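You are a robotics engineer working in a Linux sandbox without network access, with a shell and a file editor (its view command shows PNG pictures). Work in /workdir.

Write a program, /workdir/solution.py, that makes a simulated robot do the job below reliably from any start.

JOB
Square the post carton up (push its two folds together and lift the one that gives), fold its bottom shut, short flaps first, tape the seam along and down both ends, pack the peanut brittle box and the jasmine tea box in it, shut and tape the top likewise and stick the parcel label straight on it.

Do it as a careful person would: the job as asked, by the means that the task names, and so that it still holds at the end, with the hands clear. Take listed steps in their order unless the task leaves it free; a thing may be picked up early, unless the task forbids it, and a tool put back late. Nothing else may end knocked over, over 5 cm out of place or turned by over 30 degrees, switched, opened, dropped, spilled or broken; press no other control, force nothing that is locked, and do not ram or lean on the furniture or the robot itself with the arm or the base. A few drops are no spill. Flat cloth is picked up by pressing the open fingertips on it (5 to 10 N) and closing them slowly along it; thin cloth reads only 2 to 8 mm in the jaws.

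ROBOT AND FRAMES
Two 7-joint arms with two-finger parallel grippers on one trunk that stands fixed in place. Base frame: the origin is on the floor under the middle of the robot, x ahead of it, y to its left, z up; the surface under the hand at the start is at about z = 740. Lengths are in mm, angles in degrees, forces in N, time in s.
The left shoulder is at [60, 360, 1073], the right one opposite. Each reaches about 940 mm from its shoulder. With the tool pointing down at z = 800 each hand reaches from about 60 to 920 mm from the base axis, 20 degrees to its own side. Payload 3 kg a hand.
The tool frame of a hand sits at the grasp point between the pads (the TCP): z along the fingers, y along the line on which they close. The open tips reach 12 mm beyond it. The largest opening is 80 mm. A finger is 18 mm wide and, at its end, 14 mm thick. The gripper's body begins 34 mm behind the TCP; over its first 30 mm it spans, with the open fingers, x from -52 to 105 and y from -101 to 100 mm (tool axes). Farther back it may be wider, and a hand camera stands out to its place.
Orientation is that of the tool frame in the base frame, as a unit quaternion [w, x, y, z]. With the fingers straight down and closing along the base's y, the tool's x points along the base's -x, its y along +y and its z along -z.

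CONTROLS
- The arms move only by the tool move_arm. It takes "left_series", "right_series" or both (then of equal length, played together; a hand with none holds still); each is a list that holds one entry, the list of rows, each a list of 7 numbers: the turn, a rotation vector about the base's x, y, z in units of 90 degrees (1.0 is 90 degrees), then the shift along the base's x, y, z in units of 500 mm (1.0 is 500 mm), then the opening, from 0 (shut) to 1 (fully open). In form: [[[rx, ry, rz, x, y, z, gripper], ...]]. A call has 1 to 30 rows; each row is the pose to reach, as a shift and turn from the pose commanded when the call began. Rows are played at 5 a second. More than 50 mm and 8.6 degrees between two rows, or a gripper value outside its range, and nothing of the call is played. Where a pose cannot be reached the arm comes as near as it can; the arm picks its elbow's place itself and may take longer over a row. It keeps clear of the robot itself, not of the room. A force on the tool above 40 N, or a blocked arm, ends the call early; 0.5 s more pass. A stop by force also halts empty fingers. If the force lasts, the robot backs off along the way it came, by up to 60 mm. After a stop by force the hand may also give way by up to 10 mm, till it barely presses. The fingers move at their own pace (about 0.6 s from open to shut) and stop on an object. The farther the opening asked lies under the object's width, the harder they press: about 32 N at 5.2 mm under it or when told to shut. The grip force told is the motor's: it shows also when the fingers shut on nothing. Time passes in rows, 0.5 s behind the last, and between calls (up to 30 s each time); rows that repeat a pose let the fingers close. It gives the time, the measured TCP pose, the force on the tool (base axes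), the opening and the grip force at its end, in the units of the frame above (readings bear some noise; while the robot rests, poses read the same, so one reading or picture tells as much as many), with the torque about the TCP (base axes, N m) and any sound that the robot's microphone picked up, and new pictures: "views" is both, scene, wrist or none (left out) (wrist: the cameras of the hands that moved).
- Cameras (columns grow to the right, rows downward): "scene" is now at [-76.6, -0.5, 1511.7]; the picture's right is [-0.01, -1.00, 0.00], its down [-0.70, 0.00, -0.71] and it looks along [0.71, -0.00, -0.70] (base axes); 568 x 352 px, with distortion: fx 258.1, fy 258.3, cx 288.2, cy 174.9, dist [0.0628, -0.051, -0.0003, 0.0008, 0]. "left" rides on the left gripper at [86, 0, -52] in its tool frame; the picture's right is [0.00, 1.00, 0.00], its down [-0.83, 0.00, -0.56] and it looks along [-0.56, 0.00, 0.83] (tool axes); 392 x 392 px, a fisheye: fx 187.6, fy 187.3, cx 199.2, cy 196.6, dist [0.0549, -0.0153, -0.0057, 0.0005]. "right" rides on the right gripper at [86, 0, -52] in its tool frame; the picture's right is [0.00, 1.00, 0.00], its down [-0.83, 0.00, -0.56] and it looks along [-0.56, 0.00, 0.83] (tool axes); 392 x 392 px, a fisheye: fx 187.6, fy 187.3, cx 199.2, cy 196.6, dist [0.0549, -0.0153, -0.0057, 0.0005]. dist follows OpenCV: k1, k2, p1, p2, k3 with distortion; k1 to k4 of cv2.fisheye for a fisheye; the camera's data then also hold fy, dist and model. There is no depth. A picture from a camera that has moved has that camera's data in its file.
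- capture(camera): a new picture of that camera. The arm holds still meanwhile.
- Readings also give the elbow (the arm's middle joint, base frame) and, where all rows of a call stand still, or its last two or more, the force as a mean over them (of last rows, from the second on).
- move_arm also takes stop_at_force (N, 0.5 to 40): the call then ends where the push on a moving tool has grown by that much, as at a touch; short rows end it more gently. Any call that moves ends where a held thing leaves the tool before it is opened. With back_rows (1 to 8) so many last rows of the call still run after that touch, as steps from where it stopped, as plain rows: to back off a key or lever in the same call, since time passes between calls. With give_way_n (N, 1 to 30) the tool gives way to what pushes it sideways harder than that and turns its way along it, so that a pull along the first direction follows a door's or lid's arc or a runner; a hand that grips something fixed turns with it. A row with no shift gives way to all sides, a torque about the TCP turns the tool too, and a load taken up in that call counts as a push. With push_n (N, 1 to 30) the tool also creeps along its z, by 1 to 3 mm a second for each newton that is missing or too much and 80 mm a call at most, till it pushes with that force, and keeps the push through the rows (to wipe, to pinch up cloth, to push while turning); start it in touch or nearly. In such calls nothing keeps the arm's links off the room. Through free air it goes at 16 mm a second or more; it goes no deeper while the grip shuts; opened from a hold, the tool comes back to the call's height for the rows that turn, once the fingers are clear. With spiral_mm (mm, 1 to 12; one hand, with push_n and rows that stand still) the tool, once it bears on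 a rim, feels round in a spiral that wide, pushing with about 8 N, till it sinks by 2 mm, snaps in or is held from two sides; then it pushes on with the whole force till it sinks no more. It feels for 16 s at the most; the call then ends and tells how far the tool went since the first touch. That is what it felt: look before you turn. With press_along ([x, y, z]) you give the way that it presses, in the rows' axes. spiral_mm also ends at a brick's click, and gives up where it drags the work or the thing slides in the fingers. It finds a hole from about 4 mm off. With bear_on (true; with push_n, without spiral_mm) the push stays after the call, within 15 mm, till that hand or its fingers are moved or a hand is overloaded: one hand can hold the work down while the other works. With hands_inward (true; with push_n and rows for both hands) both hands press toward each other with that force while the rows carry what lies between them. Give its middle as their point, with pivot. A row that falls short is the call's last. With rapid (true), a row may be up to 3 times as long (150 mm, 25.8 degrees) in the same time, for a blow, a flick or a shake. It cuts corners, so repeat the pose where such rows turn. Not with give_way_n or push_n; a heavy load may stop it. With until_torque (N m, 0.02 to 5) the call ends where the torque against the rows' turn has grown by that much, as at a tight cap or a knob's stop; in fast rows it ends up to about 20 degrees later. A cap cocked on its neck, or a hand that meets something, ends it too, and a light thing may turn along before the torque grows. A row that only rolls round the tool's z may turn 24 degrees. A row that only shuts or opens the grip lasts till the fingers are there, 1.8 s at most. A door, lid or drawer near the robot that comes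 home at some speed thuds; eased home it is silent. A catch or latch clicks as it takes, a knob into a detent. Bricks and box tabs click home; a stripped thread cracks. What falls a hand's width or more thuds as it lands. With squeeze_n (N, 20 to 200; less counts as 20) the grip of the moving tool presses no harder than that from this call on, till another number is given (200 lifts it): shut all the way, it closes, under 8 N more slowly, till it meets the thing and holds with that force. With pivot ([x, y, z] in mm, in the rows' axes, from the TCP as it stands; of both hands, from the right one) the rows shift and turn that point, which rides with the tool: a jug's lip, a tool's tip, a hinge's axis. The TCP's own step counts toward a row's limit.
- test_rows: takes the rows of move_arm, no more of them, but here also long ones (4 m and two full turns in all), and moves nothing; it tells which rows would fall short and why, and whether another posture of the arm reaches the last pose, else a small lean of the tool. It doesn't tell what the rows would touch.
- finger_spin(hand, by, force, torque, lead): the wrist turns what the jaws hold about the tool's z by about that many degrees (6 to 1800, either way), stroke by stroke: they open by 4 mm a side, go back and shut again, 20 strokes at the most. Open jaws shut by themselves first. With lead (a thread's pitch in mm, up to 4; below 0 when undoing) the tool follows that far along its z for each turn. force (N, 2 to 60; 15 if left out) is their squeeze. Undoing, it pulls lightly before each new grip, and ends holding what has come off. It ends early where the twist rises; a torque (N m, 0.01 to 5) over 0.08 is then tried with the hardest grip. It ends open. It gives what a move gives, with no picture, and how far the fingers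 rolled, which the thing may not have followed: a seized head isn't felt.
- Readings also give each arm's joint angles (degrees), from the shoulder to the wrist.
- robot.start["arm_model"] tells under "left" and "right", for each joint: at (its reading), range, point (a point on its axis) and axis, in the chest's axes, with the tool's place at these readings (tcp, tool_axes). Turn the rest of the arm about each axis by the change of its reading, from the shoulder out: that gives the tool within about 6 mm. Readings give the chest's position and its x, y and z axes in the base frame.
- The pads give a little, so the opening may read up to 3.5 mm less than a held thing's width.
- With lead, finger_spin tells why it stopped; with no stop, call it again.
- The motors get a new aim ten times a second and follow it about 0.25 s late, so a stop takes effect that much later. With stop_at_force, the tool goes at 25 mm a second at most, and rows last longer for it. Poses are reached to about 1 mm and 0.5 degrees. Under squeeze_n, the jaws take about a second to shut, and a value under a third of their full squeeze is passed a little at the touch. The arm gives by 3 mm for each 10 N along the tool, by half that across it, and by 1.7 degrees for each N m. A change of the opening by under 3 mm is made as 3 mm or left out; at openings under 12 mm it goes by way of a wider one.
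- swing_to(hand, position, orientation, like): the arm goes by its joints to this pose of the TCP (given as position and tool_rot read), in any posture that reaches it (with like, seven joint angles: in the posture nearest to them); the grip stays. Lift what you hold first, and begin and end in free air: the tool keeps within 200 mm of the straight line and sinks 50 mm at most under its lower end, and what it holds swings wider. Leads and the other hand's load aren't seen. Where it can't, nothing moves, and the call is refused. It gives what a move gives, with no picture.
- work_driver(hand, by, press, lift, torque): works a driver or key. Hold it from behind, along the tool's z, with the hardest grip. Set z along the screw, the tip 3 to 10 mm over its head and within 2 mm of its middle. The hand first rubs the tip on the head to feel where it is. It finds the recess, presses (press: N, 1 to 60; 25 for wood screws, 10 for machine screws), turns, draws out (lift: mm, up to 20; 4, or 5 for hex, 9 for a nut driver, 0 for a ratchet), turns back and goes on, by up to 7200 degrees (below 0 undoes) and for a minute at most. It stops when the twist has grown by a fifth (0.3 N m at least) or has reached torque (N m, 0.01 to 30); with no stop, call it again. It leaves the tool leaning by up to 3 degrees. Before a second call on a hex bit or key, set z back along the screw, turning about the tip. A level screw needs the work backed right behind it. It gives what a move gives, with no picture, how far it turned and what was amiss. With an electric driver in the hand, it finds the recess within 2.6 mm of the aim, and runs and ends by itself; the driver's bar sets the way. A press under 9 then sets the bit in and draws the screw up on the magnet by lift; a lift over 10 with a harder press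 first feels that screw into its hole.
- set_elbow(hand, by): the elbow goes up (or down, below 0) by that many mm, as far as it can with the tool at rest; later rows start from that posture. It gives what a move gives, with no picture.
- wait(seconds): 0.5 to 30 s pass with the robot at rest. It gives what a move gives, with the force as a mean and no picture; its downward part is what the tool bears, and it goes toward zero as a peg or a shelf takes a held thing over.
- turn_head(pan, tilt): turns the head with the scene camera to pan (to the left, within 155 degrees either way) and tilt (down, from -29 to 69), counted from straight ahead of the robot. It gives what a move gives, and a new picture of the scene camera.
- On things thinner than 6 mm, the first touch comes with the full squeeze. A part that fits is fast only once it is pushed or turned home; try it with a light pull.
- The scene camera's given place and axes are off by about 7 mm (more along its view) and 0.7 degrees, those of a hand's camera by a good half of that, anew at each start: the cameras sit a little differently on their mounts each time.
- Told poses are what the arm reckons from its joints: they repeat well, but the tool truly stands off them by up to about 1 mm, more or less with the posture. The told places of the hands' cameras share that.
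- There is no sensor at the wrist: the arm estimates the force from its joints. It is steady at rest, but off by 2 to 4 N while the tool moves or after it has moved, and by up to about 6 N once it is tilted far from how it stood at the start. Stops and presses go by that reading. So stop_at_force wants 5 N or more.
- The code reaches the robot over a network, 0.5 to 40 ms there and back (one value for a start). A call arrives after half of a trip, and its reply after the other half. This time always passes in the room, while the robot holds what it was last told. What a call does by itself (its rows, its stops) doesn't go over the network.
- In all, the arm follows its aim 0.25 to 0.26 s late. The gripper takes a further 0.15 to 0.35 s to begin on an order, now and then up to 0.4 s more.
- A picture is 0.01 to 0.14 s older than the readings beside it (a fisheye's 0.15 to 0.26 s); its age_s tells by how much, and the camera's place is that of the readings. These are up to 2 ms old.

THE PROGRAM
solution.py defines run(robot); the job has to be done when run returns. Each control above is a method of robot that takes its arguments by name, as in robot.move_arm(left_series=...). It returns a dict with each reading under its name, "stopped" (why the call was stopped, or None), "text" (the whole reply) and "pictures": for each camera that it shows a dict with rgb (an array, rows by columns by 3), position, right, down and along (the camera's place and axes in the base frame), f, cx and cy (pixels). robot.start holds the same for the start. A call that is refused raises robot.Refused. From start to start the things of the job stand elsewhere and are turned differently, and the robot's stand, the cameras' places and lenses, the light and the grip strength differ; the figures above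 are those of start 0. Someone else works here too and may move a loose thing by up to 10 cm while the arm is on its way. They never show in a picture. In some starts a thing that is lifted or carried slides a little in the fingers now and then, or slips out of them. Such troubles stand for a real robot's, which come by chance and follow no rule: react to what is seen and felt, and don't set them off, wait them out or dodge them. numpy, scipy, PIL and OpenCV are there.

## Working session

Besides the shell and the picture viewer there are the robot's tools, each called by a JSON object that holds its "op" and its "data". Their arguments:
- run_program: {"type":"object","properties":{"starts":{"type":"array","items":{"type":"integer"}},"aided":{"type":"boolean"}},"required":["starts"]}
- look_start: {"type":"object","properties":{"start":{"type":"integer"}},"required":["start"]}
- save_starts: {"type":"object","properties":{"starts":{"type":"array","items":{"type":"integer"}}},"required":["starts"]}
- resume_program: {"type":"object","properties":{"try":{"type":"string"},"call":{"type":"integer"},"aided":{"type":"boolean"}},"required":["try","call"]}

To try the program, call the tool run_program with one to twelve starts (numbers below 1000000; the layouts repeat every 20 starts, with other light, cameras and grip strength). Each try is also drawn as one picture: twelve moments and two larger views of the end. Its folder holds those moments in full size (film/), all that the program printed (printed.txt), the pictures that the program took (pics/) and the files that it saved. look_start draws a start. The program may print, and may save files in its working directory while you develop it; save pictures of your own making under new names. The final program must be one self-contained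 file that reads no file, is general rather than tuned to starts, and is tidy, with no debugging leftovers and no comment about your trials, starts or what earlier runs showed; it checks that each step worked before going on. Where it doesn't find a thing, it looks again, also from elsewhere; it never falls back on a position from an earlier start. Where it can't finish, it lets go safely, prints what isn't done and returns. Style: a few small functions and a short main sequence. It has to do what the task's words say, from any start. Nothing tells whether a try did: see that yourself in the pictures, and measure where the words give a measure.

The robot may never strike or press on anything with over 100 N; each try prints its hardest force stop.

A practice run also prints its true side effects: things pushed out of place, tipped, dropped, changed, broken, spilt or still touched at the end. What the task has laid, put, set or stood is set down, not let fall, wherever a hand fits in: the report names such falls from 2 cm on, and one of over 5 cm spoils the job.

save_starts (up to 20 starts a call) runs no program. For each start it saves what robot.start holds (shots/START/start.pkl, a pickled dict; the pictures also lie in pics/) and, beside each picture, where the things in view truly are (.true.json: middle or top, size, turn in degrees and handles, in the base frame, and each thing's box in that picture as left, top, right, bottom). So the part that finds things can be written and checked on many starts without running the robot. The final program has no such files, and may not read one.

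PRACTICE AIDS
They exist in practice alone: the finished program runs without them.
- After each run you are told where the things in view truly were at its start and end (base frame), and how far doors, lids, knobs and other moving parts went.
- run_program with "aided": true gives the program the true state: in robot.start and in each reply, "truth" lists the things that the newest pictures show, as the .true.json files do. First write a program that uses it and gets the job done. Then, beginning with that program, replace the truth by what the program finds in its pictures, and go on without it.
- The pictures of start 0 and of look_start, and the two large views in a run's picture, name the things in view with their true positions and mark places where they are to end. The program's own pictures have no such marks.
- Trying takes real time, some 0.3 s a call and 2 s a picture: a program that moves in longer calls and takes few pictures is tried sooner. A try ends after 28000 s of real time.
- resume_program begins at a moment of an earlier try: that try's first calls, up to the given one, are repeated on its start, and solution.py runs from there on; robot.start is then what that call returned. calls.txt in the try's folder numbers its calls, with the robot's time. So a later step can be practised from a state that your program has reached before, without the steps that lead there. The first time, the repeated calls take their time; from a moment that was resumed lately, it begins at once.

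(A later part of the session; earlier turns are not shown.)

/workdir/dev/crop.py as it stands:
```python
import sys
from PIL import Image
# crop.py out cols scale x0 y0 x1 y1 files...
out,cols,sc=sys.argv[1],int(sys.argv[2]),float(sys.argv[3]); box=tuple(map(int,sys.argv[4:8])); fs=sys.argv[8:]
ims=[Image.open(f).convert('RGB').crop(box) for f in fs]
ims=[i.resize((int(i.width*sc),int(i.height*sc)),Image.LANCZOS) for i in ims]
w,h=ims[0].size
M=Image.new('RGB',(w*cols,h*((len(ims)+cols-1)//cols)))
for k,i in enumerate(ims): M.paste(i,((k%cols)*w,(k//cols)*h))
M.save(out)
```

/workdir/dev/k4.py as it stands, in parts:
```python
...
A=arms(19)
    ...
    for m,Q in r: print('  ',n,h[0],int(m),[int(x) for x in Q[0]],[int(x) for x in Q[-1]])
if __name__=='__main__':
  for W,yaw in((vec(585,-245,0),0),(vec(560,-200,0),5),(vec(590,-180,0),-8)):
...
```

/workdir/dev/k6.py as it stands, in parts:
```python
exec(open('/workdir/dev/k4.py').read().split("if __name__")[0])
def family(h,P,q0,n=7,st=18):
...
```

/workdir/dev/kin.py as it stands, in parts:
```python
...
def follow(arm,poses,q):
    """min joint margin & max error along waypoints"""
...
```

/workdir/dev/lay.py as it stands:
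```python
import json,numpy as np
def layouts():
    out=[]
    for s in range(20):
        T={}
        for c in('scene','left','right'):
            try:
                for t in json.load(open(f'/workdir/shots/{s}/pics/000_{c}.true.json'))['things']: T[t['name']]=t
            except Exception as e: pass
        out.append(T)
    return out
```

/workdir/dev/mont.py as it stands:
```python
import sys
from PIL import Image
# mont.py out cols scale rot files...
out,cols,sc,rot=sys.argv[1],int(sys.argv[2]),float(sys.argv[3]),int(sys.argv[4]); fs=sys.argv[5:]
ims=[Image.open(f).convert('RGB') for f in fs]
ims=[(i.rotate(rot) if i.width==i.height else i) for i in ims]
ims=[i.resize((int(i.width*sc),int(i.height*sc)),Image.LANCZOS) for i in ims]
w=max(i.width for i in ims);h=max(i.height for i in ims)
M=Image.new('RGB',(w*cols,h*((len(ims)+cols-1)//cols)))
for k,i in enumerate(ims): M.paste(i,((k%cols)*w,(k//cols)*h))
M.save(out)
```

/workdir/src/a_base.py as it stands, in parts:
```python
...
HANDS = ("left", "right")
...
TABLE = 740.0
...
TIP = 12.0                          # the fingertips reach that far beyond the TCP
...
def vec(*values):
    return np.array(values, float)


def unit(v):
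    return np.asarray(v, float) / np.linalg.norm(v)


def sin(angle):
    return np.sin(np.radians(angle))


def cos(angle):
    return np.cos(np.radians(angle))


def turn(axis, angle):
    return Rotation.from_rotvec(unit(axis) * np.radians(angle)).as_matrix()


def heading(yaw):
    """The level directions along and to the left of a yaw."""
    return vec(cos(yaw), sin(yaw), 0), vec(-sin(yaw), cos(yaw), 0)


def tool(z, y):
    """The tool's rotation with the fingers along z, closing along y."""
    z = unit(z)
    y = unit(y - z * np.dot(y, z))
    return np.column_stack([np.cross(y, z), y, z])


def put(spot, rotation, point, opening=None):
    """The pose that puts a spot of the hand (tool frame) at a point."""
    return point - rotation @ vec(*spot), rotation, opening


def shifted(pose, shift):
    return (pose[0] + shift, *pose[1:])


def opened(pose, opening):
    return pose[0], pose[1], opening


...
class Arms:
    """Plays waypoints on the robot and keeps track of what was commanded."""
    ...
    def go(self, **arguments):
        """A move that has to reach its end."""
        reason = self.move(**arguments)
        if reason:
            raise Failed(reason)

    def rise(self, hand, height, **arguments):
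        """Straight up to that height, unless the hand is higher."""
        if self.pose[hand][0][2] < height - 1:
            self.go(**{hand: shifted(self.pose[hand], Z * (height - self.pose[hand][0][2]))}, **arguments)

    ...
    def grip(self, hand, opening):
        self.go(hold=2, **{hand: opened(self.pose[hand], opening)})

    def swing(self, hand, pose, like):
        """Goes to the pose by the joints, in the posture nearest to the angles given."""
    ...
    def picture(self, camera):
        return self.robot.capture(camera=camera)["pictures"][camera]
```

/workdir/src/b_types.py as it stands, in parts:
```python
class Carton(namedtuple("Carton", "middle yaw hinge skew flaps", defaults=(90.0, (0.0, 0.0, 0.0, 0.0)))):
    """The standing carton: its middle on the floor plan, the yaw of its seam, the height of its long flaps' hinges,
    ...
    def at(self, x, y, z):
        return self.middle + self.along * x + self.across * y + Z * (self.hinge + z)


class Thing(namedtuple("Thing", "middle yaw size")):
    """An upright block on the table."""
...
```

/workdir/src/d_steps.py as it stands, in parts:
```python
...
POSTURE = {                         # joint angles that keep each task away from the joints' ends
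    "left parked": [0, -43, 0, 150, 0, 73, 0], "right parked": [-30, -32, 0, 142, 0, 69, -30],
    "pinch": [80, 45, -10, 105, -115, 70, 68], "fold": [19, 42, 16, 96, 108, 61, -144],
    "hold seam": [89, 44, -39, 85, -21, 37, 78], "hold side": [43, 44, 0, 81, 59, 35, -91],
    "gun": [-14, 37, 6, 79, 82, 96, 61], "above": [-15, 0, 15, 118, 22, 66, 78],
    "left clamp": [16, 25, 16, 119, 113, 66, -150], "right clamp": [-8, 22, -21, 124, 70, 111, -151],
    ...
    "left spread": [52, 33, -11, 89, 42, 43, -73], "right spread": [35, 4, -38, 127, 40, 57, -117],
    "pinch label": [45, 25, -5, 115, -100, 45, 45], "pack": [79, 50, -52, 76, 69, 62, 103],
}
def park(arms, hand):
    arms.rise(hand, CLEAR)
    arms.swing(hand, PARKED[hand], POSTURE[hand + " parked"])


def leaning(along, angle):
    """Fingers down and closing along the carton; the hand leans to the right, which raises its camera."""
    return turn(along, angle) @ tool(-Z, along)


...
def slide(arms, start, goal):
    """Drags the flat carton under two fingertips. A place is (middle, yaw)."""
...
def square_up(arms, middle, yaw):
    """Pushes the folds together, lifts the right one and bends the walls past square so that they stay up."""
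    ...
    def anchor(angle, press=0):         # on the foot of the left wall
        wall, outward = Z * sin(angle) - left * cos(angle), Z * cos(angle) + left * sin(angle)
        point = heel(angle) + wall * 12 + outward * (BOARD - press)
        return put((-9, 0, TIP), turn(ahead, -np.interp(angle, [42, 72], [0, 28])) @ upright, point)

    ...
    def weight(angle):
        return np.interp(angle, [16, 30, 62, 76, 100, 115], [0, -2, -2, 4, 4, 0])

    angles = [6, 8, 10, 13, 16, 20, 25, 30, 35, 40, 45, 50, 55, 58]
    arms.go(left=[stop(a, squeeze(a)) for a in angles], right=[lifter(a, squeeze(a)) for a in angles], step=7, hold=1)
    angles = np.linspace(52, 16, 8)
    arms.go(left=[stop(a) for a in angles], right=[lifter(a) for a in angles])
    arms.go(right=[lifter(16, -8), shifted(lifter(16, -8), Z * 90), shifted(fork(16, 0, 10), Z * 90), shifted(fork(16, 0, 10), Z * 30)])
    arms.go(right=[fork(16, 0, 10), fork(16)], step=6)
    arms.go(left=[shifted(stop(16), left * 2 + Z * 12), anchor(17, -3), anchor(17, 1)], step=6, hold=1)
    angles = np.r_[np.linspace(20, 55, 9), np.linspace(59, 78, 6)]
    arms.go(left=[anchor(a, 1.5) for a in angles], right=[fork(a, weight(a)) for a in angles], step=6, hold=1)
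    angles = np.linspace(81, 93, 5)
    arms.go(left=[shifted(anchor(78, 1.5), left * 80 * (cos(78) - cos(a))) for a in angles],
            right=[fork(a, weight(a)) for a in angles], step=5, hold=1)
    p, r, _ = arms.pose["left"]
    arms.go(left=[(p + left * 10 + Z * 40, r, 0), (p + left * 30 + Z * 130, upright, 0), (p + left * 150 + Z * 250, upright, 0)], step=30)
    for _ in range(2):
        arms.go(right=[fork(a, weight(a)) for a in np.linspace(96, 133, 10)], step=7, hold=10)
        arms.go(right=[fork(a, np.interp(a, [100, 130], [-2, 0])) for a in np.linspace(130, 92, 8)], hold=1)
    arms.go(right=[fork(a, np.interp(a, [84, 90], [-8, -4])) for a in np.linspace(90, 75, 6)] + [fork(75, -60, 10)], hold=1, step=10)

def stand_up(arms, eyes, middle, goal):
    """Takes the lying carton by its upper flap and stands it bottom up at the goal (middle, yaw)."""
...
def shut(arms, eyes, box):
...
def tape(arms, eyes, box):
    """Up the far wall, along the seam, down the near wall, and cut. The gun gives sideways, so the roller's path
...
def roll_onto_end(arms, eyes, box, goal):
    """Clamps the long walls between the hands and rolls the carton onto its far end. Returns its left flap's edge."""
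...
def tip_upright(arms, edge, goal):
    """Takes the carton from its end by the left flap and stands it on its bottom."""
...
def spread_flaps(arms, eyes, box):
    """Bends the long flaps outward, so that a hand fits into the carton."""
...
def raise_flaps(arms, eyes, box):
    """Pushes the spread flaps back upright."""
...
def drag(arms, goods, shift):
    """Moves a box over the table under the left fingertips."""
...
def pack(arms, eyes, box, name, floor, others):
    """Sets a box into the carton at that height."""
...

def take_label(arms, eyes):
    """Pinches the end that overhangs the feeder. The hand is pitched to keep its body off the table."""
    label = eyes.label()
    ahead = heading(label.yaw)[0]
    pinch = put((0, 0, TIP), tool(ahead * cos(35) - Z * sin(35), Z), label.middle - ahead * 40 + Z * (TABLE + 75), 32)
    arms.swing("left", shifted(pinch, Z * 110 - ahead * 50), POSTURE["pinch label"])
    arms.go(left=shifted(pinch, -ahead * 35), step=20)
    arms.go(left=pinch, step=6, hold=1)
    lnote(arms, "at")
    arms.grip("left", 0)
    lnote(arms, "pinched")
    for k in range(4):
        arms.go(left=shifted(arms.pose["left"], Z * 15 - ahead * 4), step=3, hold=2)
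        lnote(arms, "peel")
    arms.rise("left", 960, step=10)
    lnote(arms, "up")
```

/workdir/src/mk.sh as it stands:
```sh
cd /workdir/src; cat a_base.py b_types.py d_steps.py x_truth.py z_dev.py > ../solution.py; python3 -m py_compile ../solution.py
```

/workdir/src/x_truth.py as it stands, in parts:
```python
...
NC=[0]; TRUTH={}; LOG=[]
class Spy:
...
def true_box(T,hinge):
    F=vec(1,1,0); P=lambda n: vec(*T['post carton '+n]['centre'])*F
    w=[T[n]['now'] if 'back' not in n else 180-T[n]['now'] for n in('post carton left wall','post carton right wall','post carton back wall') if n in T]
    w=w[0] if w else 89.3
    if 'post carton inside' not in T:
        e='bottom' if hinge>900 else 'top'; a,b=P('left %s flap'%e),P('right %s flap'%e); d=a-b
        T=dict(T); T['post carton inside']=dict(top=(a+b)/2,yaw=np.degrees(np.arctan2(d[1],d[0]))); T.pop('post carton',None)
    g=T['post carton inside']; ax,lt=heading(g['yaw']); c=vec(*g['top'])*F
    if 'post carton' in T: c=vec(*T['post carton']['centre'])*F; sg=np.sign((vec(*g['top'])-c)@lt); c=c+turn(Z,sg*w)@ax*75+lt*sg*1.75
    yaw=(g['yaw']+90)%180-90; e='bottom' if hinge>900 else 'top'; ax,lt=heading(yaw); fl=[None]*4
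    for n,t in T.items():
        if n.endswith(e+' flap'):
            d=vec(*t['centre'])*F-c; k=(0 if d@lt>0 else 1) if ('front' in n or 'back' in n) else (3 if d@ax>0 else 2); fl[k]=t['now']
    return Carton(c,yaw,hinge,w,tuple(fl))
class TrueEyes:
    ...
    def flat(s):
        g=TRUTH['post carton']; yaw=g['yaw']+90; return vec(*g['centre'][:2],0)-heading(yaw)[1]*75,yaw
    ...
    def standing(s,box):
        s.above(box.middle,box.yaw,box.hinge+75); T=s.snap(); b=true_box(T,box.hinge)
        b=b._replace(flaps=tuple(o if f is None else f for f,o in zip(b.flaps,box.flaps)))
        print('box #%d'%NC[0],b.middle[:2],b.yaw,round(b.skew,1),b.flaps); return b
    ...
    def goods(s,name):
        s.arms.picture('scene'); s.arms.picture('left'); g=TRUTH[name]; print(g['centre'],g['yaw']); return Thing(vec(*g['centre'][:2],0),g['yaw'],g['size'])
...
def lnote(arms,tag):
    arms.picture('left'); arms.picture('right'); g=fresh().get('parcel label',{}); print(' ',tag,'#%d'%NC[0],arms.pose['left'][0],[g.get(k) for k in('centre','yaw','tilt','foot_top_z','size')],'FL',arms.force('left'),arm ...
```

```bash
cd /workdir/src; python3 - <<'E'
s=open('d_steps.py').read()
s=s.replace("turn(ahead, -np.interp(angle, [42, 72], [0, 28])) @ upright, point)","turn(ahead, -np.interp(angle, [40, 70], [0, 30])) @ upright, point)")
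s=s.replace("[16, 30, 62, 76, 100, 115]","[16, 30, 60, 72, 100, 115]")
s=s.replace("np.linspace(59, 78, 6)]","np.linspace(59, 73, 5)]")
s=s.replace("angles = np.linspace(81, 93, 5)","angles = np.linspace(76, 93, 6)")
s=s.replace("shifted(anchor(78, 1.5), left * 80 * (cos(78) - cos(a)))","shifted(anchor(73, 1.5), left * 85 * (cos(73) - cos(a)))")
open('d_steps.py','w').write(s)
E
cat > z_dev.py <<'E'
def run(robot):
    arms=Arms(Spy(robot)); eyes=TrueEyes(arms)
    m,yaw=eyes.flat(); spot=vec(615,-305,0); work=vec(610,-245,0),4.
    for h in HANDS: park(arms,h)
    arms.picture('scene')
    slide(arms,(m,yaw),(spot,0.)); square_up(arms,spot,0.); stand_up(arms,eyes,spot,work)
    box=shut(arms,eyes,Carton(*work,917.)); tape(arms,eyes,box)
    work=vec(605,-215,0),0.
    edge=roll_onto_end(arms,eyes,box,work)
    box=tip_upright(arms,edge,work); park(arms,'left')
    box=spread_flaps(arms,eyes,box); print('PACK',NC[0])
    floor=TABLE+3.5
    others=[Thing(vec(731,30,0),0,(142,120,76)),Thing(box.middle,box.yaw,(227,232,175))]
    floor=pack(arms,eyes,box,'peanut brittle box',floor,others+[eyes.goods('jasmine tea box')])
    floor=pack(arms,eyes,box,'jasmine tea box',floor,others)
    park(arms,'left'); raise_flaps(arms,eyes,box); print('SHUT',NC[0])
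    box=shut(arms,eyes,box); print('TAPE',NC[0]); tape(arms,eyes,box)
    park(arms,'left'); eyes.standing(box); print('LABEL',NC[0])
    take_label(arms,eyes)
E
sh mk.sh
```

```text
(no output)
```

{"op": "run_program", "data": {"starts": [39], "aided": true}}

```text
start 39: the program crashed; ended at 541 s after 276 calls; force stops 0; side effects: none; picture: runs/064_start39/film.png
truly, at the start (base frame, mm): post carton middle [642.0, -225.0, 742.0], turned -90.0 degrees; peanut brittle box middle [614.0, 32.0, 758.0], turned -96.0 degrees; post carton inside top [597.0, -225.0, 818.0], turned -90.0 degrees; jasmine tea box middle [525.0, 179.0, 760.0], turned 162.0 degrees; parcel label middle [717.0, 30.0, 815.0], turned -90.0 degrees; label feeder middle [743.0, 30.0, 777.0], turned -90.0 degrees; post carton back bottom flap middle [553.0, -375.0, 751.0], turned to 0.0 degrees (shut 90.0, open 0.0); post carton back wall middle [642.0, -375.0, 751.0], turned to 178.0 degrees (shut 90.0, open 0.0); post carton back top flap middle [731.0, -375.0, 751.0], turned to 0.0 degrees (shut 90.0, open 0.0); post carton front bottom flap middle [553.0, -225.0, 742.0], turned to 0.0 degrees (shut 90.0, open 0.0); post carton left bottom flap middle [557.0, -190.0, 748.0], turned to 0.0 degrees (shut 90.0, open 0.0); post carton left wall middle [642.0, -190.0, 748.0], turned to 2.0 degrees (shut 90.0, open 0.0); post carton front top flap middle [731.0, -225.0, 742.0], turned to 0.0 degrees (shut 90.0, open 0.0); post carton left top flap middle [727.0, -190.0, 748.0], turned to 0.0 degrees (shut 90.0, open 0.0); red tape gun middle [651.0, -636.0, 769.0], turned 10.0 degrees
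truly, at the end (base frame, mm): post carton middle [605.0, -292.0, 792.0], turned -180.0 degrees; peanut brittle box middle [604.0, -215.0, 762.0], turned 90.0 degrees; jasmine tea box middle [604.0, -217.0, 800.0], turned -90.0 degrees; parcel label middle [717.0, 30.0, 815.0], turned -90.0 degrees; post carton left top flap middle [717.0, -215.0, 877.0], turned to 0.0 degrees (shut 90.0, open 0.0); post carton left wall middle [717.0, -215.0, 792.0], turned to 89.8 degrees (shut 90.0, open 0.0); post carton back top flap middle [604.0, -132.0, 881.0], turned to -9.0 degrees (shut 90.0, open 0.0); post carton left bottom flap middle [678.0, -215.0, 745.0], turned to 89.7 degrees (shut 90.0, open 0.0); post carton front top flap middle [605.0, -298.0, 881.0], turned to -10.1 degrees (shut 90.0, open 0.0); post carton back wall middle [604.0, -138.0, 792.0], turned to 90.2 degrees (shut 90.0, open 0.0); leaflet middle [991.0, -300.0, 873.0], turned -90.0 degrees; post carton back bottom flap middle [604.0, -176.0, 742.0], turned to 90.0 degrees (shut 90.0, open 0.0); post carton front bottom flap middle [605.0, -254.0, 742.0], turned to 90.0 degrees (shut 90.0, open 0.0); post carton right top flap middle [521.0, -215.0, 865.0], turned to 47.5 degrees (shut 90.0, open 0.0); label feeder middle [743.0, 30.0, 777.0], turned -90.0 degrees; post carton right bottom flap middle [531.0, -215.0, 745.0], turned to 89.7 degrees (shut 90.0, open 0.0)
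truly, parts that move: post carton back bottom flap turns from 90 (shut) to 0 (open) degrees: 0 at the start, -2.1 to 90.3 on the way, 90 at the end; post carton back wall turns from 90 (shut) to 0 (open) degrees: 178 at the start, 47.4 to 178 on the way, 90.2 at the end; post carton back top flap turns from 90 (shut) to 0 (open) degrees: 0 at the start, -60.4 to 3.2 on the way, -9 at the end; post carton front bottom flap turns from 90 (shut) to 0 (open) degrees: 0 at the start, -1.5 to 90.3 on the way, 90 at the end; post carton left bottom flap turns from 90 (shut) to 0 (open) degrees: 0 at the start, 0 to 121.4 on the way, 89.7 at the end; post carton left wall turns from 90 (shut) to 0 (open) degrees: 2 at the start, 2 to 132.6 on the way, 89.8 at the end; post carton front top flap turns from 90 (shut) to 0 (open) degrees: 0 at the start, -62.1 to 2.7 on the way, -10.1 at the end; post carton left top flap turns from 90 (shut) to 0 (open) degrees: 0 at the start, 0 to 0 on the way, 0 at the end
911.0] -2.0 #156 FL [-0.5 12.8  5.2] FR [  0.6 -11.3   2.1] MR [-0.02, 0.06, -0.04] w 60.1
  rolled [683.0, -216.0, 871.0] -66.0 #158 FL [ 1.3 12.   3.6] FR [  1.  -10.7   0.6] MR [-0.03, 0.16, -0.41] w 60.1
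  down [682.0, -215.0, 854.0] 90.0 #161 FL [ 2.3 -2.5  3.4] FR [-0.5  2.1  1. ] MR [-0.05, 0.24, -0.32] w 59.8
  pinched [682.0, -214.0, 854.0] -86.0 #171 FL [2.3 3.5 0.9] FR [ 0.7 -0.3  0.1] MR [0.1, -0.08, 0.0] w 59.8
  hanging [604.0, -212.0, 772.0] -180.0 #173 FL [-0.9  1.1  0.4] FR [ 0.2 -0.9  1. ] MR [0.13, -0.16, -0.04] w 59.8
  down [605.0, -215.0, 748.0] -180.0 #176 FL [-0.5 -0.1  2.5] FR [1.6 0.5 0.3] MR [-0.04, -0.01, -0.05] w 59.8
box #184 [ 604.7 -215.3] 0.0 89.8 (-0.1, 0.6, 0.1, 0.0)
  inside [605.0, -215.0, 748.0] -180.0 #189 FL [ 0.  -0.8  1.7] FR [-0.3  0.7  0.9] MR [-0.04, 0.03, -0.07] w 79.8
  spread [605.0, -215.0, 748.0] -180.0 #191 FL [-0.2 -4.4  6.2] FR [0.  1.9 6. ] MR [0.0, 0.09, -0.06] w 79.8
box #199 [ 604.7 -215.3] 0.0 89.8 (-29.4, -30.3, 0.1, 0.0)
PACK 201
[525.0, 179.0, 760.0] 162.0
[614.0, 34.0, 758.0] -96.0
[-80.   0.   0.]
[539.0, 35.0, 758.0] -91.0
48.5 17.3
{'name': 'peanut brittle box', 'centre': [605.0, -215.0, 762.0], 'size': [110.0, 52.0, 36.0], 'yaw': 90.0, 'tilt': 0, 'foot_top_z': [744.0, 780.0], 'call': 228}
[525.0, 179.0, 760.0] 162.0
46.6 16.9
{'name': 'jasmine tea box', 'centre': [604.0, -217.0, 800.0], 'size': [80.0, 50.0, 40.0], 'yaw': -90.0, 'tilt': 0, 'foot_top_z': [780.0, 820.0], 'call': 244}
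box #250 [ 604.7 -215.3] 0.0 89.8 (-29.3, -30.3, 0.1, 0.0)
  raised None None #256 FL [1.4 1.1 1.9] FR [-1.1 -0.9  0.9] MR [-0.05, -0.09, -0.17] w 79.8
SHUT 261
box #265 [ 605. -215.] 0.0 89.8 (-9.0, -10.1, 0.1, 0.0)
box #273 [ 619. -215.] 0.0 89.8 (-9.0, -10.1, 47.5, 0.0)
Traceback (most recent call last):
  File "solution.py", line 789, in run
    box=shut(arms,eyes,box); print('TAPE',NC[0]); tape(arms,eyes,box)
  File "solution.py", line 432, in shut
    fold(arms, box, end)
    ~~~~^^^^^^^^^^^^^^^^
  File "solution.py", line 356, in crease_short
    felt = arms.touch("right", on_edge(0, -10)) - 12
           ~~~~~~~~~~^^^^^^^^^^^^^^^^^^^^^^^^^^
  File "solution.py", line 151, in touch
    raise Failed(reason or "the %s hand touched nothing" % hand)
<run_path>.Failed: the right hand touched nothing
```

```bash
cd /workdir/src; python3 - <<'E'
s=open('x_truth.py').read()
i=s.index("    if 'post carton inside' not in T:"); j=s.index("    g=T['post carton inside']; ax,lt")
s=s[:i]+"""    if 'post carton inside' not in T:
        T=dict(T); e='bottom' if hinge>900 else 'top'; W=[T[n] for n in('post carton','post carton back wall') if n in T]
        a,b=P('front %s flap'%e),P('back %s flap'%e); d=unit(a-b)
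        c=vec(*T['post carton']['centre'])*F-d*76.75 if 'post carton' in T else P('back wall')+d*76.75 if W else None
        if c is None: c=a-d*(76.75-38*sin(T['post carton front %s flap'%e]['now']))
        T['post carton inside']=dict(top=c,yaw=T['post carton']['yaw'] if 'post carton' in T else np.degrees(np.arctan2(d[0],-d[1]))); T.pop('post carton',None)
"""+s[j:]
open('x_truth.py','w').write(s)
E
cat > z_dev.py <<'E'
def run(robot):
    arms=Arms(Spy(robot)); eyes=TrueEyes(arms)
    goods=eyes.goods('peanut brittle box'); drag(arms,goods,vec(-60,100,0)*0+vec(-80,-60,0))
    arms.go(right=(vec(620,-200,1000),leaning(X,30),80))
    take_label(arms,eyes)
E
sh mk.sh
```

```text
(no output)
```

{"op": "resume_program", "data": {"try": "059_start39", "call": 4, "aided": true}}

```text
start 39: the program crashed; ended at 30 s after 14 calls; force stops 1, the hardest at 40 N; side effects: none; picture: runs/065_start39/film.png
truly, at the start (base frame, mm): post carton middle [642.0, -225.0, 742.0], turned -90.0 degrees; peanut brittle box middle [614.0, 32.0, 758.0], turned -96.0 degrees; post carton inside top [597.0, -225.0, 818.0], turned -90.0 degrees; jasmine tea box middle [525.0, 179.0, 760.0], turned 162.0 degrees; parcel label middle [717.0, 30.0, 815.0], turned -90.0 degrees; label feeder middle [743.0, 30.0, 777.0], turned -90.0 degrees; post carton back bottom flap middle [553.0, -375.0, 751.0], turned to 0.0 degrees (shut 90.0, open 0.0); post carton back wall middle [642.0, -375.0, 751.0], turned to 178.0 degrees (shut 90.0, open 0.0); post carton back top flap middle [731.0, -375.0, 751.0], turned to 0.0 degrees (shut 90.0, open 0.0); post carton front bottom flap middle [553.0, -225.0, 742.0], turned to 0.0 degrees (shut 90.0, open 0.0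); post carton left bottom flap middle [557.0, -190.0, 748.0], turned to 0.0 degrees (shut 90.0, open 0.0); post carton left wall middle [642.0, -190.0, 748.0], turned to 2.0 degrees (shut 90.0, open 0.0); post carton front top flap middle [731.0, -225.0, 742.0], turned to 0.0 degrees (shut 90.0, open 0.0); post carton left top flap middle [727.0, -190.0, 748.0], turned to 0.0 degrees (shut 90.0, open 0.0); red tape gun middle [651.0, -636.0, 769.0], turned 10.0 degrees
truly, at the end (base frame, mm): peanut brittle box middle [535.0, -27.0, 758.0], turned -100.0 degrees; post carton inside top [597.0, -225.0, 818.0], turned -90.0 degrees; jasmine tea box middle [525.0, 179.0, 760.0], turned 162.0 degrees; parcel label middle [717.0, 30.0, 815.0], turned -90.0 degrees; label feeder middle [743.0, 30.0, 777.0], turned -90.0 degrees; post carton left wall middle [642.0, -190.0, 748.0], turned to 2.0 degrees (shut 90.0, open 0.0); post carton left bottom flap middle [557.0, -190.0, 748.0], turned to 0.0 degrees (shut 90.0, open 0.0); post carton left top flap middle [727.0, -190.0, 748.0], turned to 0.0 degrees (shut 90.0, open 0.0); post carton front bottom flap middle [553.0, -225.0, 742.0], turned to 0.0 degrees (shut 90.0, open 0.0); post carton front top flap middle [731.0, -225.0, 742.0], turned to 0.0 degrees (shut 90.0, open 0.0); post carton back wall middle [642.0, -375.0, 751.0], turned to 178.0 degrees (shut 90.0, open 0.0); post carton back bottom flap middle [553.0, -375.0, 751.0], turned to 0.0 degrees (shut 90.0, open 0.0); post carton back top flap middle [731.0, -375.0, 751.0], turned to 0.0 degrees (shut 90.0, open 0.0); leaflet middle [991.0, -300.0, 873.0], turned -90.0 degrees
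truly, parts that move: post carton back bottom flap turns from 90 (shut) to 0 (open) degrees: 0 at the start, 0 to 0 on the way, 0 at the end; post carton back wall turns from 90 (shut) to 0 (open) degrees: 178 at the start, 178 to 178 on the way, 178 at the end; post carton back top flap turns from 90 (shut) to 0 (open) degrees: 0 at the start, 0 to 0 on the way, 0 at the end; post carton front bottom flap turns from 90 (shut) to 0 (open) degrees: 0 at the start, 0 to 0 on the way, 0 at the end; post carton left bottom flap turns from 90 (shut) to 0 (open) degrees: 0 at the start, 0 to 0 on the way, 0 at the end; post carton left wall turns from 90 (shut) to 0 (open) degrees: 2 at the start, 2 to 2 on the way, 2 at the end; post carton front top flap turns from 90 (shut) to 0 (open) degrees: 0 at the start, 0 to 0 on the way, 0 at the end; post carton left top flap turns from 90 (shut) to 0 (open) degrees: 0 at the start, 0 to 0 on the way, 0 at the end
[614.0, 32.0, 758.0] -96.0
Traceback (most recent call last):
  File "solution.py", line 780, in run
    take_label(arms,eyes)
    ~~~~~~~~~~^^^^^^^^^^^
  File "solution.py", line 705, in take_label
    arms.go(left=shifted(pinch, -ahead * 35), step=20)
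    ~~~~~~~^^^^^^^^^^^^^^^^^^^^^^^^^^^^^^^^^^^^^^^^^^^
  File "solution.py", line 140, in go
    raise Failed(reason)
<run_path>.Failed: stopped in row 6 (left hand): the force on the tool passed its limit at 40 N (the readings are from after the stop); the commanded pose is now the measured one
```

```bash
cd /workdir/src; sed -i 's/vec(-60,100,0)\*0+vec(-80,-60,0)/vec(5,110,0)/' z_dev.py; sh mk.sh
```

```text
(no output)
```

{"op": "resume_program", "data": {"try": "059_start39", "call": 4, "aided": true}}

```text
start 39: the program ran to its end; ended at 45 s after 35 calls; force stops 0; side effects: pc label is still touched; picture: runs/066_start39/film.png
truly, at the start (base frame, mm): post carton middle [642.0, -225.0, 742.0], turned -90.0 degrees; peanut brittle box middle [614.0, 32.0, 758.0], turned -96.0 degrees; post carton inside top [597.0, -225.0, 818.0], turned -90.0 degrees; jasmine tea box middle [525.0, 179.0, 760.0], turned 162.0 degrees; parcel label middle [717.0, 30.0, 815.0], turned -90.0 degrees; label feeder middle [743.0, 30.0, 777.0], turned -90.0 degrees; post carton back bottom flap middle [553.0, -375.0, 751.0], turned to 0.0 degrees (shut 90.0, open 0.0); post carton back wall middle [642.0, -375.0, 751.0], turned to 178.0 degrees (shut 90.0, open 0.0); post carton back top flap middle [731.0, -375.0, 751.0], turned to 0.0 degrees (shut 90.0, open 0.0); post carton front bottom flap middle [553.0, -225.0, 742.0], turned to 0.0 degrees (shut 90.0, open 0.0); post carton left bottom flap middle [557.0, -190.0, 748.0], turned to 0.0 degrees (shut 90.0, open 0.0); post carton left wall middle [642.0, -190.0, 748.0], turned to 2.0 degrees (shut 90.0, open 0.0); post carton front top flap middle [731.0, -225.0, 742.0], turned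 to 0.0 degrees (shut 90.0, open 0.0); post carton left top flap middle [727.0, -190.0, 748.0], turned to 0.0 degrees (shut 90.0, open 0.0); red tape gun middle [651.0, -636.0, 769.0], turned 10.0 degrees
truly, at the end (base frame, mm): post carton middle [642.0, -225.0, 742.0], turned -90.0 degrees; peanut brittle box middle [620.0, 141.0, 758.0], turned -96.0 degrees; post carton inside top [597.0, -225.0, 818.0], turned -90.0 degrees; jasmine tea box middle [525.0, 179.0, 760.0], turned 162.0 degrees; parcel label middle [688.0, 30.0, 923.0], turned -90.0 degrees; label feeder middle [742.0, 30.0, 777.0], turned -90.0 degrees; post carton left wall middle [642.0, -190.0, 748.0], turned to 2.0 degrees (shut 90.0, open 0.0); post carton left bottom flap middle [557.0, -190.0, 748.0], turned to 0.0 degrees (shut 90.0, open 0.0); post carton front bottom flap middle [553.0, -225.0, 742.0], turned to 0.0 degrees (shut 90.0, open 0.0); post carton left top flap middle [727.0, -190.0, 748.0], turned to 0.0 degrees (shut 90.0, open 0.0); post carton front top flap middle [731.0, -225.0, 742.0], turned to 0.0 degrees (shut 90.0, open 0.0); post carton back wall middle [642.0, -375.0, 751.0], turned to 178.0 degrees (shut 90.0, open 0.0); post carton back bottom flap middle [553.0, -375.0, 751.0], turned to 0.0 degrees (shut 90.0, open 0.0); post carton back top flap middle [731.0, -375.0, 751.0], turned to 0.0 degrees (shut 90.0, open 0.0); leaflet middle [991.0, -300.0, 873.0], turned -90.0 degrees
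truly, parts that move: post carton back bottom flap turns from 90 (shut) to 0 (open) degrees: 0 at the start, 0 to 0 on the way, 0 at the end; post carton back wall turns from 90 (shut) to 0 (open) degrees: 178 at the start, 178 to 178 on the way, 178 at the end; post carton back top flap turns from 90 (shut) to 0 (open) degrees: 0 at the start, 0 to 0 on the way, 0 at the end; post carton front bottom flap turns from 90 (shut) to 0 (open) degrees: 0 at the start, 0 to 0 on the way, 0 at the end; post carton left bottom flap turns from 90 (shut) to 0 (open) degrees: 0 at the start, 0 to 0 on the way, 0 at the end; post carton left wall turns from 90 (shut) to 0 (open) degrees: 2 at the start, 2 to 2 on the way, 2 at the end; post carton front top flap turns from 90 (shut) to 0 (open) degrees: 0 at the start, 0 to 0 on the way, 0 at the end; post carton left top flap turns from 90 (shut) to 0 (open) degrees: 0 at the start, 0 to 0 on the way, 0 at the end
[614.0, 32.0, 758.0] -96.0
  at #17 [667.2  30.  821.9] [[717.0, 30.0, 815.0], -90.0, 0, [814.0, 816.0], [76.0, 114.0, 0.0]] FL [ 0.2  2.6 -0.9] [ 0.9  1.7 -0.7] 31.9
  pinched #20 [667.2  30.  821.9] [[719.0, 30.0, 825.0], -90.0, 0, [815.0, 835.0], [76.0, 114.0, 0.0]] FL [ 1.7  4.2 16.6] [0.8 1.4 1.5] 0.8
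  peel #23 [663.2  30.  836.9] [[713.0, 30.0, 827.0], -90.0, 2, [815.0, 839.0], [76.0, 114.0, 0.0]] FL [ 2.8  1.4 -3.3] [1.5 1.8 1.3] 0.2
  peel #26 [659.2  30.  851.9] [[708.0, 30.0, 835.0], -90.0, 20, [815.0, 854.0], [76.0, 114.0, 0.0]] FL [ 1.8  3.1 -1.2] [1.4 1.7 1.3] 0.2
  peel #29 [655.2  30.  866.9] [[701.0, 30.0, 842.0], -90.0, 29, [815.0, 869.0], [76.0, 114.0, 0.0]] FL [ 1.7  2.6 -1. ] [1.6 1.9 1. ] 0.2
  peel #32 [651.2  30.  881.9] [[693.0, 30.0, 850.0], -90.0, 39, [815.0, 885.0], [76.0, 114.0, 0.0]] FL [ 0.8  2.6 -1.6] [1.3 1.8 1.1] 0.2
  up #35 [651.2  30.  960. ] [[688.0, 30.0, 923.0], -90.0, 47, [883.0, 962.0], [76.0, 114.0, 0.0]] FL [ 1.3  3.  -0.5] [0.9 0.1 0.9] 0.2
```

```bash
cd /workdir; python3 dev/mont.py pics/m1.png 7 .47 0 $(ls runs/066_start39/pics/*left.png | tail -7);  python3 dev/crop.py pics/m2.png 7 1.3 130 0 271 141 $(ls runs/066_start39/pics/*right.png | tail -7); python3 dev/mont.py pics/m.png 1 1 0 pics/m1.png pics/m2.png
```

```text
(no output)
```

View /workdir/pics/m.png

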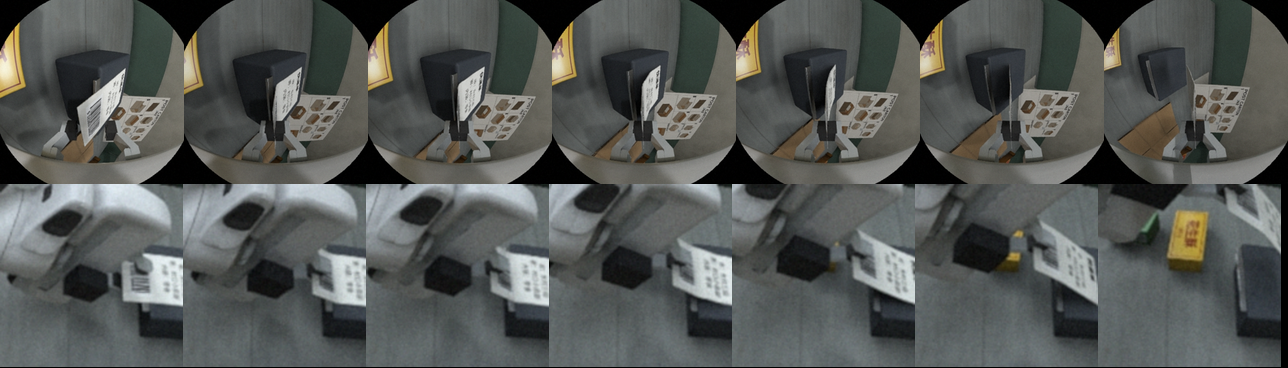

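```bash
cd /workdir; cat > dev/k5.py <<'E'
exec(open('/workdir/dev/k4.py').read().split("if __name__")[0])
from lay import layouts
L=layouts()
for s in(3,4,5,7,9,18,13):
    l=L[s]['parcel label']; m=vec(*l['centre'][:2],0); yaw=l['yaw']+90; o=[]
    for pitch,skew in((45,0),(35,15),(35,25),(35,35)):
        a=heading(yaw)[0]; R=tool(a*cos(pitch)-Z*sin(pitch),Z); R=turn(R[:,1],skew)@R; P=put((0,0,TIP),R,m-a*40+Z*820)
        path=[shifted(P,Z*90-a*35),shifted(P,-a*35),P,shifted(P,Z*120)]
        o.append('%d,%d: '%(pitch,skew)+' '.join('%d/%d'%follow(A['left'],[p[:2] for p in path],q)[:2] for q in([45,25,-5,115,-100,45,45],[20,20,0,120,0,-10,-70])))
    print(s,yaw,' | '.join(o))
for W in(vec(570,-200,0),vec(620,-260,0)):
  for skew in(0,15,25,35):
    P=[]
    for pitch,z in((40,980),(40,920),(55,865)):
        R=tool(X*cos(pitch)-Z*sin(pitch),Z); P.append((W+vec(-48,30,z),turn(R[:,1],skew)@R))
    mm,E,Q=follow(A['left'],P,[49,39,3,97,-67,34,16]); print(W[:2],skew,int(mm),int(E),Q[-1].astype(int))
E
python3 dev/k5.py
```

```text
3 -23.0 45,0: 22/0 0/34 | 35,15: 16/0 0/69 | 35,25: 33/0 2/0 | 35,35: 43/0 16/0
4 -13.0 45,0: 19/0 0/54 | 35,15: 27/0 0/24 | 35,25: 36/0 9/0 | 35,35: 38/0 19/0
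5 -22.0 45,0: 27/0 1/0 | 35,15: 11/0 0/77 | 35,25: 25/0 0/6 | 35,35: 42/0 11/0
7 -28.0 45,0: 33/0 6/0 | 35,15: 7/0 0/94 | 35,25: 14/0 0/55 | 35,35: 29/0 2/0
9 -4.0 45,0: 25/0 0/32 | 35,15: 27/0 8/0 | 35,25: 29/0 24/0 | 35,35: 34/0 26/0
18 25.0 45,0: 24/0 20/0 | 35,15: 31/0 25/0 | 35,25: 38/0 32/0 | 35,35: 45/0 40/0
13 21.0 45,0: 56/0 32/0 | 35,15: 49/0 29/0 | 35,25: 43/0 29/0 | 35,35: 34/0 26/0
[ 570. -200.] 0 62 0 [ 48  36   3 102 -61  32  11]
[ 570. -200.] 15 57 0 [ 51  41   5  92 -54  53   6]
[ 570. -200.] 25 52 0 [ 53  46   5  82 -50  67   3]
[ 570. -200.] 35 45 0 [ 56  53   5  70 -48  82   0]
[ 620. -260.] 0 50 0 [ 46  48   7  81 -55  39   1]
[ 620. -260.] 15 42 0 [ 51  56   7  66 -50  61  -3]
[ 620. -260.] 25 32 0 [ 55  66   5  48 -48  77  -7]
[ 620. -260.] 35 7 25 [ 65  88 -39  13  -4  96 -21]
```

```bash
cd /workdir/src; python3 - <<'E'
s=open('d_steps.py').read()
i=s.index('def take_label(arms')
s=s[:i]+'''def pitched(ahead):
    """Closing vertically, and pitched to keep the hand's body off the table."""
    return tool(ahead - Z, Z)


def take_label(arms, eyes):
    """Pinches the end that overhangs the feeder and peels the label off."""
    label = eyes.label()
    ahead = heading(label.yaw)[0]
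    pinch = put((0, 0, TIP), pitched(ahead), label.middle - ahead * 39 + Z * (TABLE + label.size[2] + 8), 44)
    arms.swing("left", shifted(pinch, Z * 110 - ahead * 50), POSTURE["pinch label"])
    arms.go(left=shifted(pinch, -ahead * 35), step=20)
    arms.go(left=pinch, step=6, hold=1)
    arms.grip("left", 0)
    lnote(arms, "pinched")
    arms.go(left=opened(shifted(pinch, Z * 70 - ahead * 18), 0), step=4)
    arms.rise("left", 1000, step=15)
    lnote(arms, "up")


def stick_label(arms, eyes, box):
    """Sets the label's free end on the parcel, lays the rest down after it and draws the finger out from under it."""
    def laid(angle, lift=0):
        return box.at(49 - 84 * cos(angle) - 19, 28, 1.75 + 84 * sin(angle) + 19.5 + lift), pitched(box.along), 0

    arms.swing("left", laid(56, 50), POSTURE["stick label"])
    lnote(arms, "over")
    arms.go(left=laid(56), step=8, hold=1)
    lnote(arms, "first")
    arms.go(left=[laid(a) for a in np.linspace(52, 28, 7)], hold=1)
    lnote(arms, "half")
    arms.go(left=[laid(a) for a in np.linspace(24, 0, 7)], hold=2)
    lnote(arms, "laid")
    arms.go(left=opened(shifted(laid(0), (box.along + Z) * 4.5), 12), hold=2)
    lnote(arms, "open")
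    for k in range(3):
        arms.go(left=shifted(arms.pose["left"], -box.along * 12), step=2, hold=1)
        lnote(arms, "back")
    arms.rise("left", 980)
    lnote(arms, "up")


def smooth_label(arms, box):
    def on_top(x, lift, opening):
        return put((9, 0, TIP), tool(box.along * sin(35) - Z * cos(35), box.across), box.at(x, 28, 1.75 + lift), opening)

    arms.swing("left", on_top(0, 110, 6), POSTURE["hold seam"])
    for opening in 6, 44:
        for end in -66, 50:
            arms.go(left=on_top(0, 6, opening), step=15, hold=2)
            arms.go(left=on_top(0, -2.5, opening), step=2, hold=1)
            lnote(arms, "press")
            arms.go(left=on_top(end, -2.5, opening), step=6, hold=1)
            arms.go(left=on_top(end, 30, opening), step=15)
    arms.rise("left", 980)
    lnote(arms, "done")
'''
s=s.replace('"pinch label":','"stick label": [48, 36, 3, 100, -61, 32, 11], "pinch label":')
open('d_steps.py','w').write(s)
E
cat > z_dev.py <<'E'
def run(robot):
    arms=Arms(Spy(robot)); eyes=TrueEyes(arms)
    m,yaw=eyes.flat(); spot=vec(615,-305,0); work=vec(610,-245,0),4.
    for h in HANDS: park(arms,h)
    arms.picture('scene')
    slide(arms,(m,yaw),(spot,0.)); square_up(arms,spot,0.); stand_up(arms,eyes,spot,work)
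    box=shut(arms,eyes,Carton(*work,917.)); tape(arms,eyes,box)
    work=vec(605,-215,0),0.
    edge=roll_onto_end(arms,eyes,box,work)
    box=tip_upright(arms,edge,work); park(arms,'left')
    box=spread_flaps(arms,eyes,box); print('PACK',NC[0])
    floor=TABLE+3.5
    others=[Thing(vec(731,30,0),0,(142,120,76)),Thing(box.middle,box.yaw,(227,232,175))]
    floor=pack(arms,eyes,box,'peanut brittle box',floor,others+[eyes.goods('jasmine tea box')])
    floor=pack(arms,eyes,box,'jasmine tea box',floor,others)
    park(arms,'left'); raise_flaps(arms,eyes,box); print('SHUT',NC[0])
    box=shut(arms,eyes,box); print('TAPE',NC[0]); tape(arms,eyes,box)
    park(arms,'left'); box=eyes.standing(box); print('LABEL',NC[0])
    arms.swing('right',(box.at(60,-260,130),leaning(box.along,45),80),POSTURE['above'])
    take_label(arms,eyes); stick_label(arms,eyes,box); smooth_label(arms,box); park(arms,'left'); eyes.standing(box)
E
sh mk.sh
```

```text
(no output)
```

{"op": "run_program", "data": {"starts": [39], "aided": true}}

```text
start 39: the program crashed; ended at 428 s after 211 calls; force stops 1, the hardest at 40 N; side effects: pc brittle is still touched; picture: runs/067_start39/film.png
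truly, at the start (base frame, mm): post carton middle [642.0, -225.0, 742.0], turned -90.0 degrees; peanut brittle box middle [614.0, 32.0, 758.0], turned -96.0 degrees; post carton inside top [597.0, -225.0, 818.0], turned -90.0 degrees; jasmine tea box middle [525.0, 179.0, 760.0], turned 162.0 degrees; parcel label middle [717.0, 30.0, 815.0], turned -90.0 degrees; label feeder middle [743.0, 30.0, 777.0], turned -90.0 degrees; post carton back bottom flap middle [553.0, -375.0, 751.0], turned to 0.0 degrees (shut 90.0, open 0.0); post carton back wall middle [642.0, -375.0, 751.0], turned to 178.0 degrees (shut 90.0, open 0.0); post carton back top flap middle [731.0, -375.0, 751.0], turned to 0.0 degrees (shut 90.0, open 0.0); post carton front bottom flap middle [553.0, -225.0, 742.0], turned to 0.0 degrees (shut 90.0, open 0.0); post carton left bottom flap middle [557.0, -190.0, 748.0], turned to 0.0 degrees (shut 90.0, open 0.0); post carton left wall middle [642.0, -190.0, 748.0], turned to 2.0 degrees (shut 90.0, open 0.0); post carton front top flap middle [731.0, -225.0, 742.0], turned to 0.0 degrees (shut 90.0, open 0.0); post carton left top flap middle [727.0, -190.0, 748.0], turned to 0.0 degrees (shut 90.0, open 0.0); red tape gun middle [651.0, -636.0, 769.0], turned 10.0 degrees
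truly, at the end (base frame, mm): post carton middle [605.0, -292.0, 792.0], turned 180.0 degrees; peanut brittle box middle [581.0, 34.0, 757.0], turned -96.0 degrees; jasmine tea box middle [525.0, 179.0, 760.0], turned 162.0 degrees; parcel label middle [717.0, 30.0, 815.0], turned -90.0 degrees; label feeder middle [743.0, 30.0, 777.0], turned -90.0 degrees; post carton back wall middle [605.0, -138.0, 792.0], turned to 90.1 degrees (shut 90.0, open 0.0); post carton back top flap middle [605.0, -119.0, 876.0], turned to -30.0 degrees (shut 90.0, open 0.0); post carton back bottom flap middle [605.0, -176.0, 742.0], turned to 90.1 degrees (shut 90.0, open 0.0); post carton right wall middle [493.0, -215.0, 792.0], turned to 89.9 degrees (shut 90.0, open 0.0); post carton left bottom flap middle [679.0, -215.0, 746.0], turned to 89.8 degrees (shut 90.0, open 0.0); post carton right top flap middle [493.0, -215.0, 877.0], turned to 0.1 degrees (shut 90.0, open 0.0); post carton left wall middle [717.0, -215.0, 792.0], turned to 89.9 degrees (shut 90.0, open 0.0); post carton left top flap middle [717.0, -215.0, 877.0], turned to 0.0 degrees (shut 90.0, open 0.0); post carton front top flap middle [605.0, -311.0, 876.0], turned to -30.2 degrees (shut 90.0, open 0.0)
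truly, parts that move: post carton back bottom flap turns from 90 (shut) to 0 (open) degrees: 0 at the start, -2.2 to 90.3 on the way, 90.1 at the end; post carton back wall turns from 90 (shut) to 0 (open) degrees: 178 at the start, 47.5 to 178 on the way, 90.1 at the end; post carton back top flap turns from 90 (shut) to 0 (open) degrees: 0 at the start, -61.7 to 2.9 on the way, -30 at the end; post carton front bottom flap turns from 90 (shut) to 0 (open) degrees: 0 at the start, -1.5 to 90.3 on the way, 90.1 at the end; post carton left bottom flap turns from 90 (shut) to 0 (open) degrees: 0 at the start, 0 to 120.2 on the way, 89.8 at the end; post carton left wall turns from 90 (shut) to 0 (open) degrees: 2 at the start, 2 to 132.5 on the way, 89.9 at the end; post carton front top flap turns from 90 (shut) to 0 (open) degrees: 0 at the start, -61.8 to 2.4 on the way, -30.2 at the end; post carton left top flap turns from 90 (shut) to 0 (open) degrees: 0 at the start, 0 to 0 on the way, 0 at the end
 -1.5, 64.8, 65.9)
box #95 [ 590.4 -242.3] 0.0 87.4 (43.7, -1.4, 83.8, 88.6)
box #105 [ 586.8 -242.3] 0.0 89.4 (38.0, 44.7, 87.0, 86.4)
box #112 [ 587.1 -243.3] 0.0 89.9 (90.3, 90.3, 90.0, 90.0)
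  near wall [587.0, -243.0, 911.0] 0.0 #133 FL [ 0.5 -0.3 22.8] FR [-4.6  3.5 -2.5] MR [-0.3, 1.07, -0.36] w 22.5
  cut [587.0, -243.0, 911.0] 0.0 #135 FL [ 0.5 -0.5 23.8] FR [-5.2  3.8  0.3] MR [-0.05, 0.92, -0.09] w 22.5
box #149 [ 587.1 -243.3] 0.0 89.9 (90.3, 90.2, 90.0, 90.0)
  clamp [588.0, -244.0, 911.0] 0.0 #156 FL [-0.7 14.2  4.6] FR [  2.9 -12.1   2.9] MR [-0.11, -0.05, 0.05] w 60.1
  rolled [682.0, -216.0, 871.0] -124.0 #158 FL [ 1.3 12.9  4.2] FR [-0.7 -9.4  1. ] MR [-0.54, 0.06, -0.33] w 60.1
  down [682.0, -215.0, 854.0] 90.0 #161 FL [ 1.8 -2.1  2. ] FR [-0.7  3.1  3.2] MR [-0.28, 0.09, -0.27] w 59.8
  pinched [682.0, -215.0, 854.0] 89.0 #171 FL [ 2.3  3.4 -0.3] FR [1.5 0.1 1.1] MR [0.11, 0.06, 0.04] w 59.8
  hanging [606.0, -212.0, 772.0] -180.0 #173 FL [-0.5  0.6  1.4] FR [ 1.3 -2.5  0.9] MR [0.22, -0.01, -0.01] w 59.8
  down [605.0, -216.0, 748.0] -180.0 #176 FL [-1.1 -1.2  2.3] FR [ 0.6 -1.3 -0.3] MR [0.12, -0.08, 0.0] w 59.8
box #184 [ 605.9 -215.3] 0.0 89.9 (-0.0, 0.8, 0.1, 0.0)
  inside [605.0, -216.0, 748.0] -180.0 #189 FL [-0.2 -0.6  2.2] FR [ 0.3  1.5 -0.6] MR [-0.12, 0.01, 0.04] w 79.8
  spread [605.0, -215.0, 748.0] 180.0 #191 FL [-0.4 -3.7  6.4] FR [0.1 4.6 5.8] MR [-0.33, -0.03, -0.03] w 79.8
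box #199 [ 604.9 -215.3] 0.0 89.9 (-30.0, -30.2, 0.1, 0.0)
PACK 201
[525.0, 179.0, 760.0] 162.0
[614.0, 34.0, 758.0] -96.0
[-80.   0.   0.]
Traceback (most recent call last):
  File "solution.py", line 829, in run
    floor=pack(arms,eyes,box,'peanut brittle box',floor,others+[eyes.goods('jasmine tea box')])
  File "solution.py", line 675, in pack
    drag(arms, goods, shift)
    ~~~~^^^^^^^^^^^^^^^^^^^^
  File "solution.py", line 665, in drag
    arms.go(left=shifted(arms.pose["left"], shift), step=7, hold=2, push_n=13)
    ~~~~~~~^^^^^^^^^^^^^^^^^^^^^^^^^^^^^^^^^^^^^^^^^^^^^^^^^^^^^^^^^^^^^^^^^^^
  File "solution.py", line 140, in go
    raise Failed(reason)
<run_path>.Failed: stopped in row 8 (left hand): the force on the tool passed its limit at 40 N (the readings are from after the stop); the commanded pose is now the measured one
```

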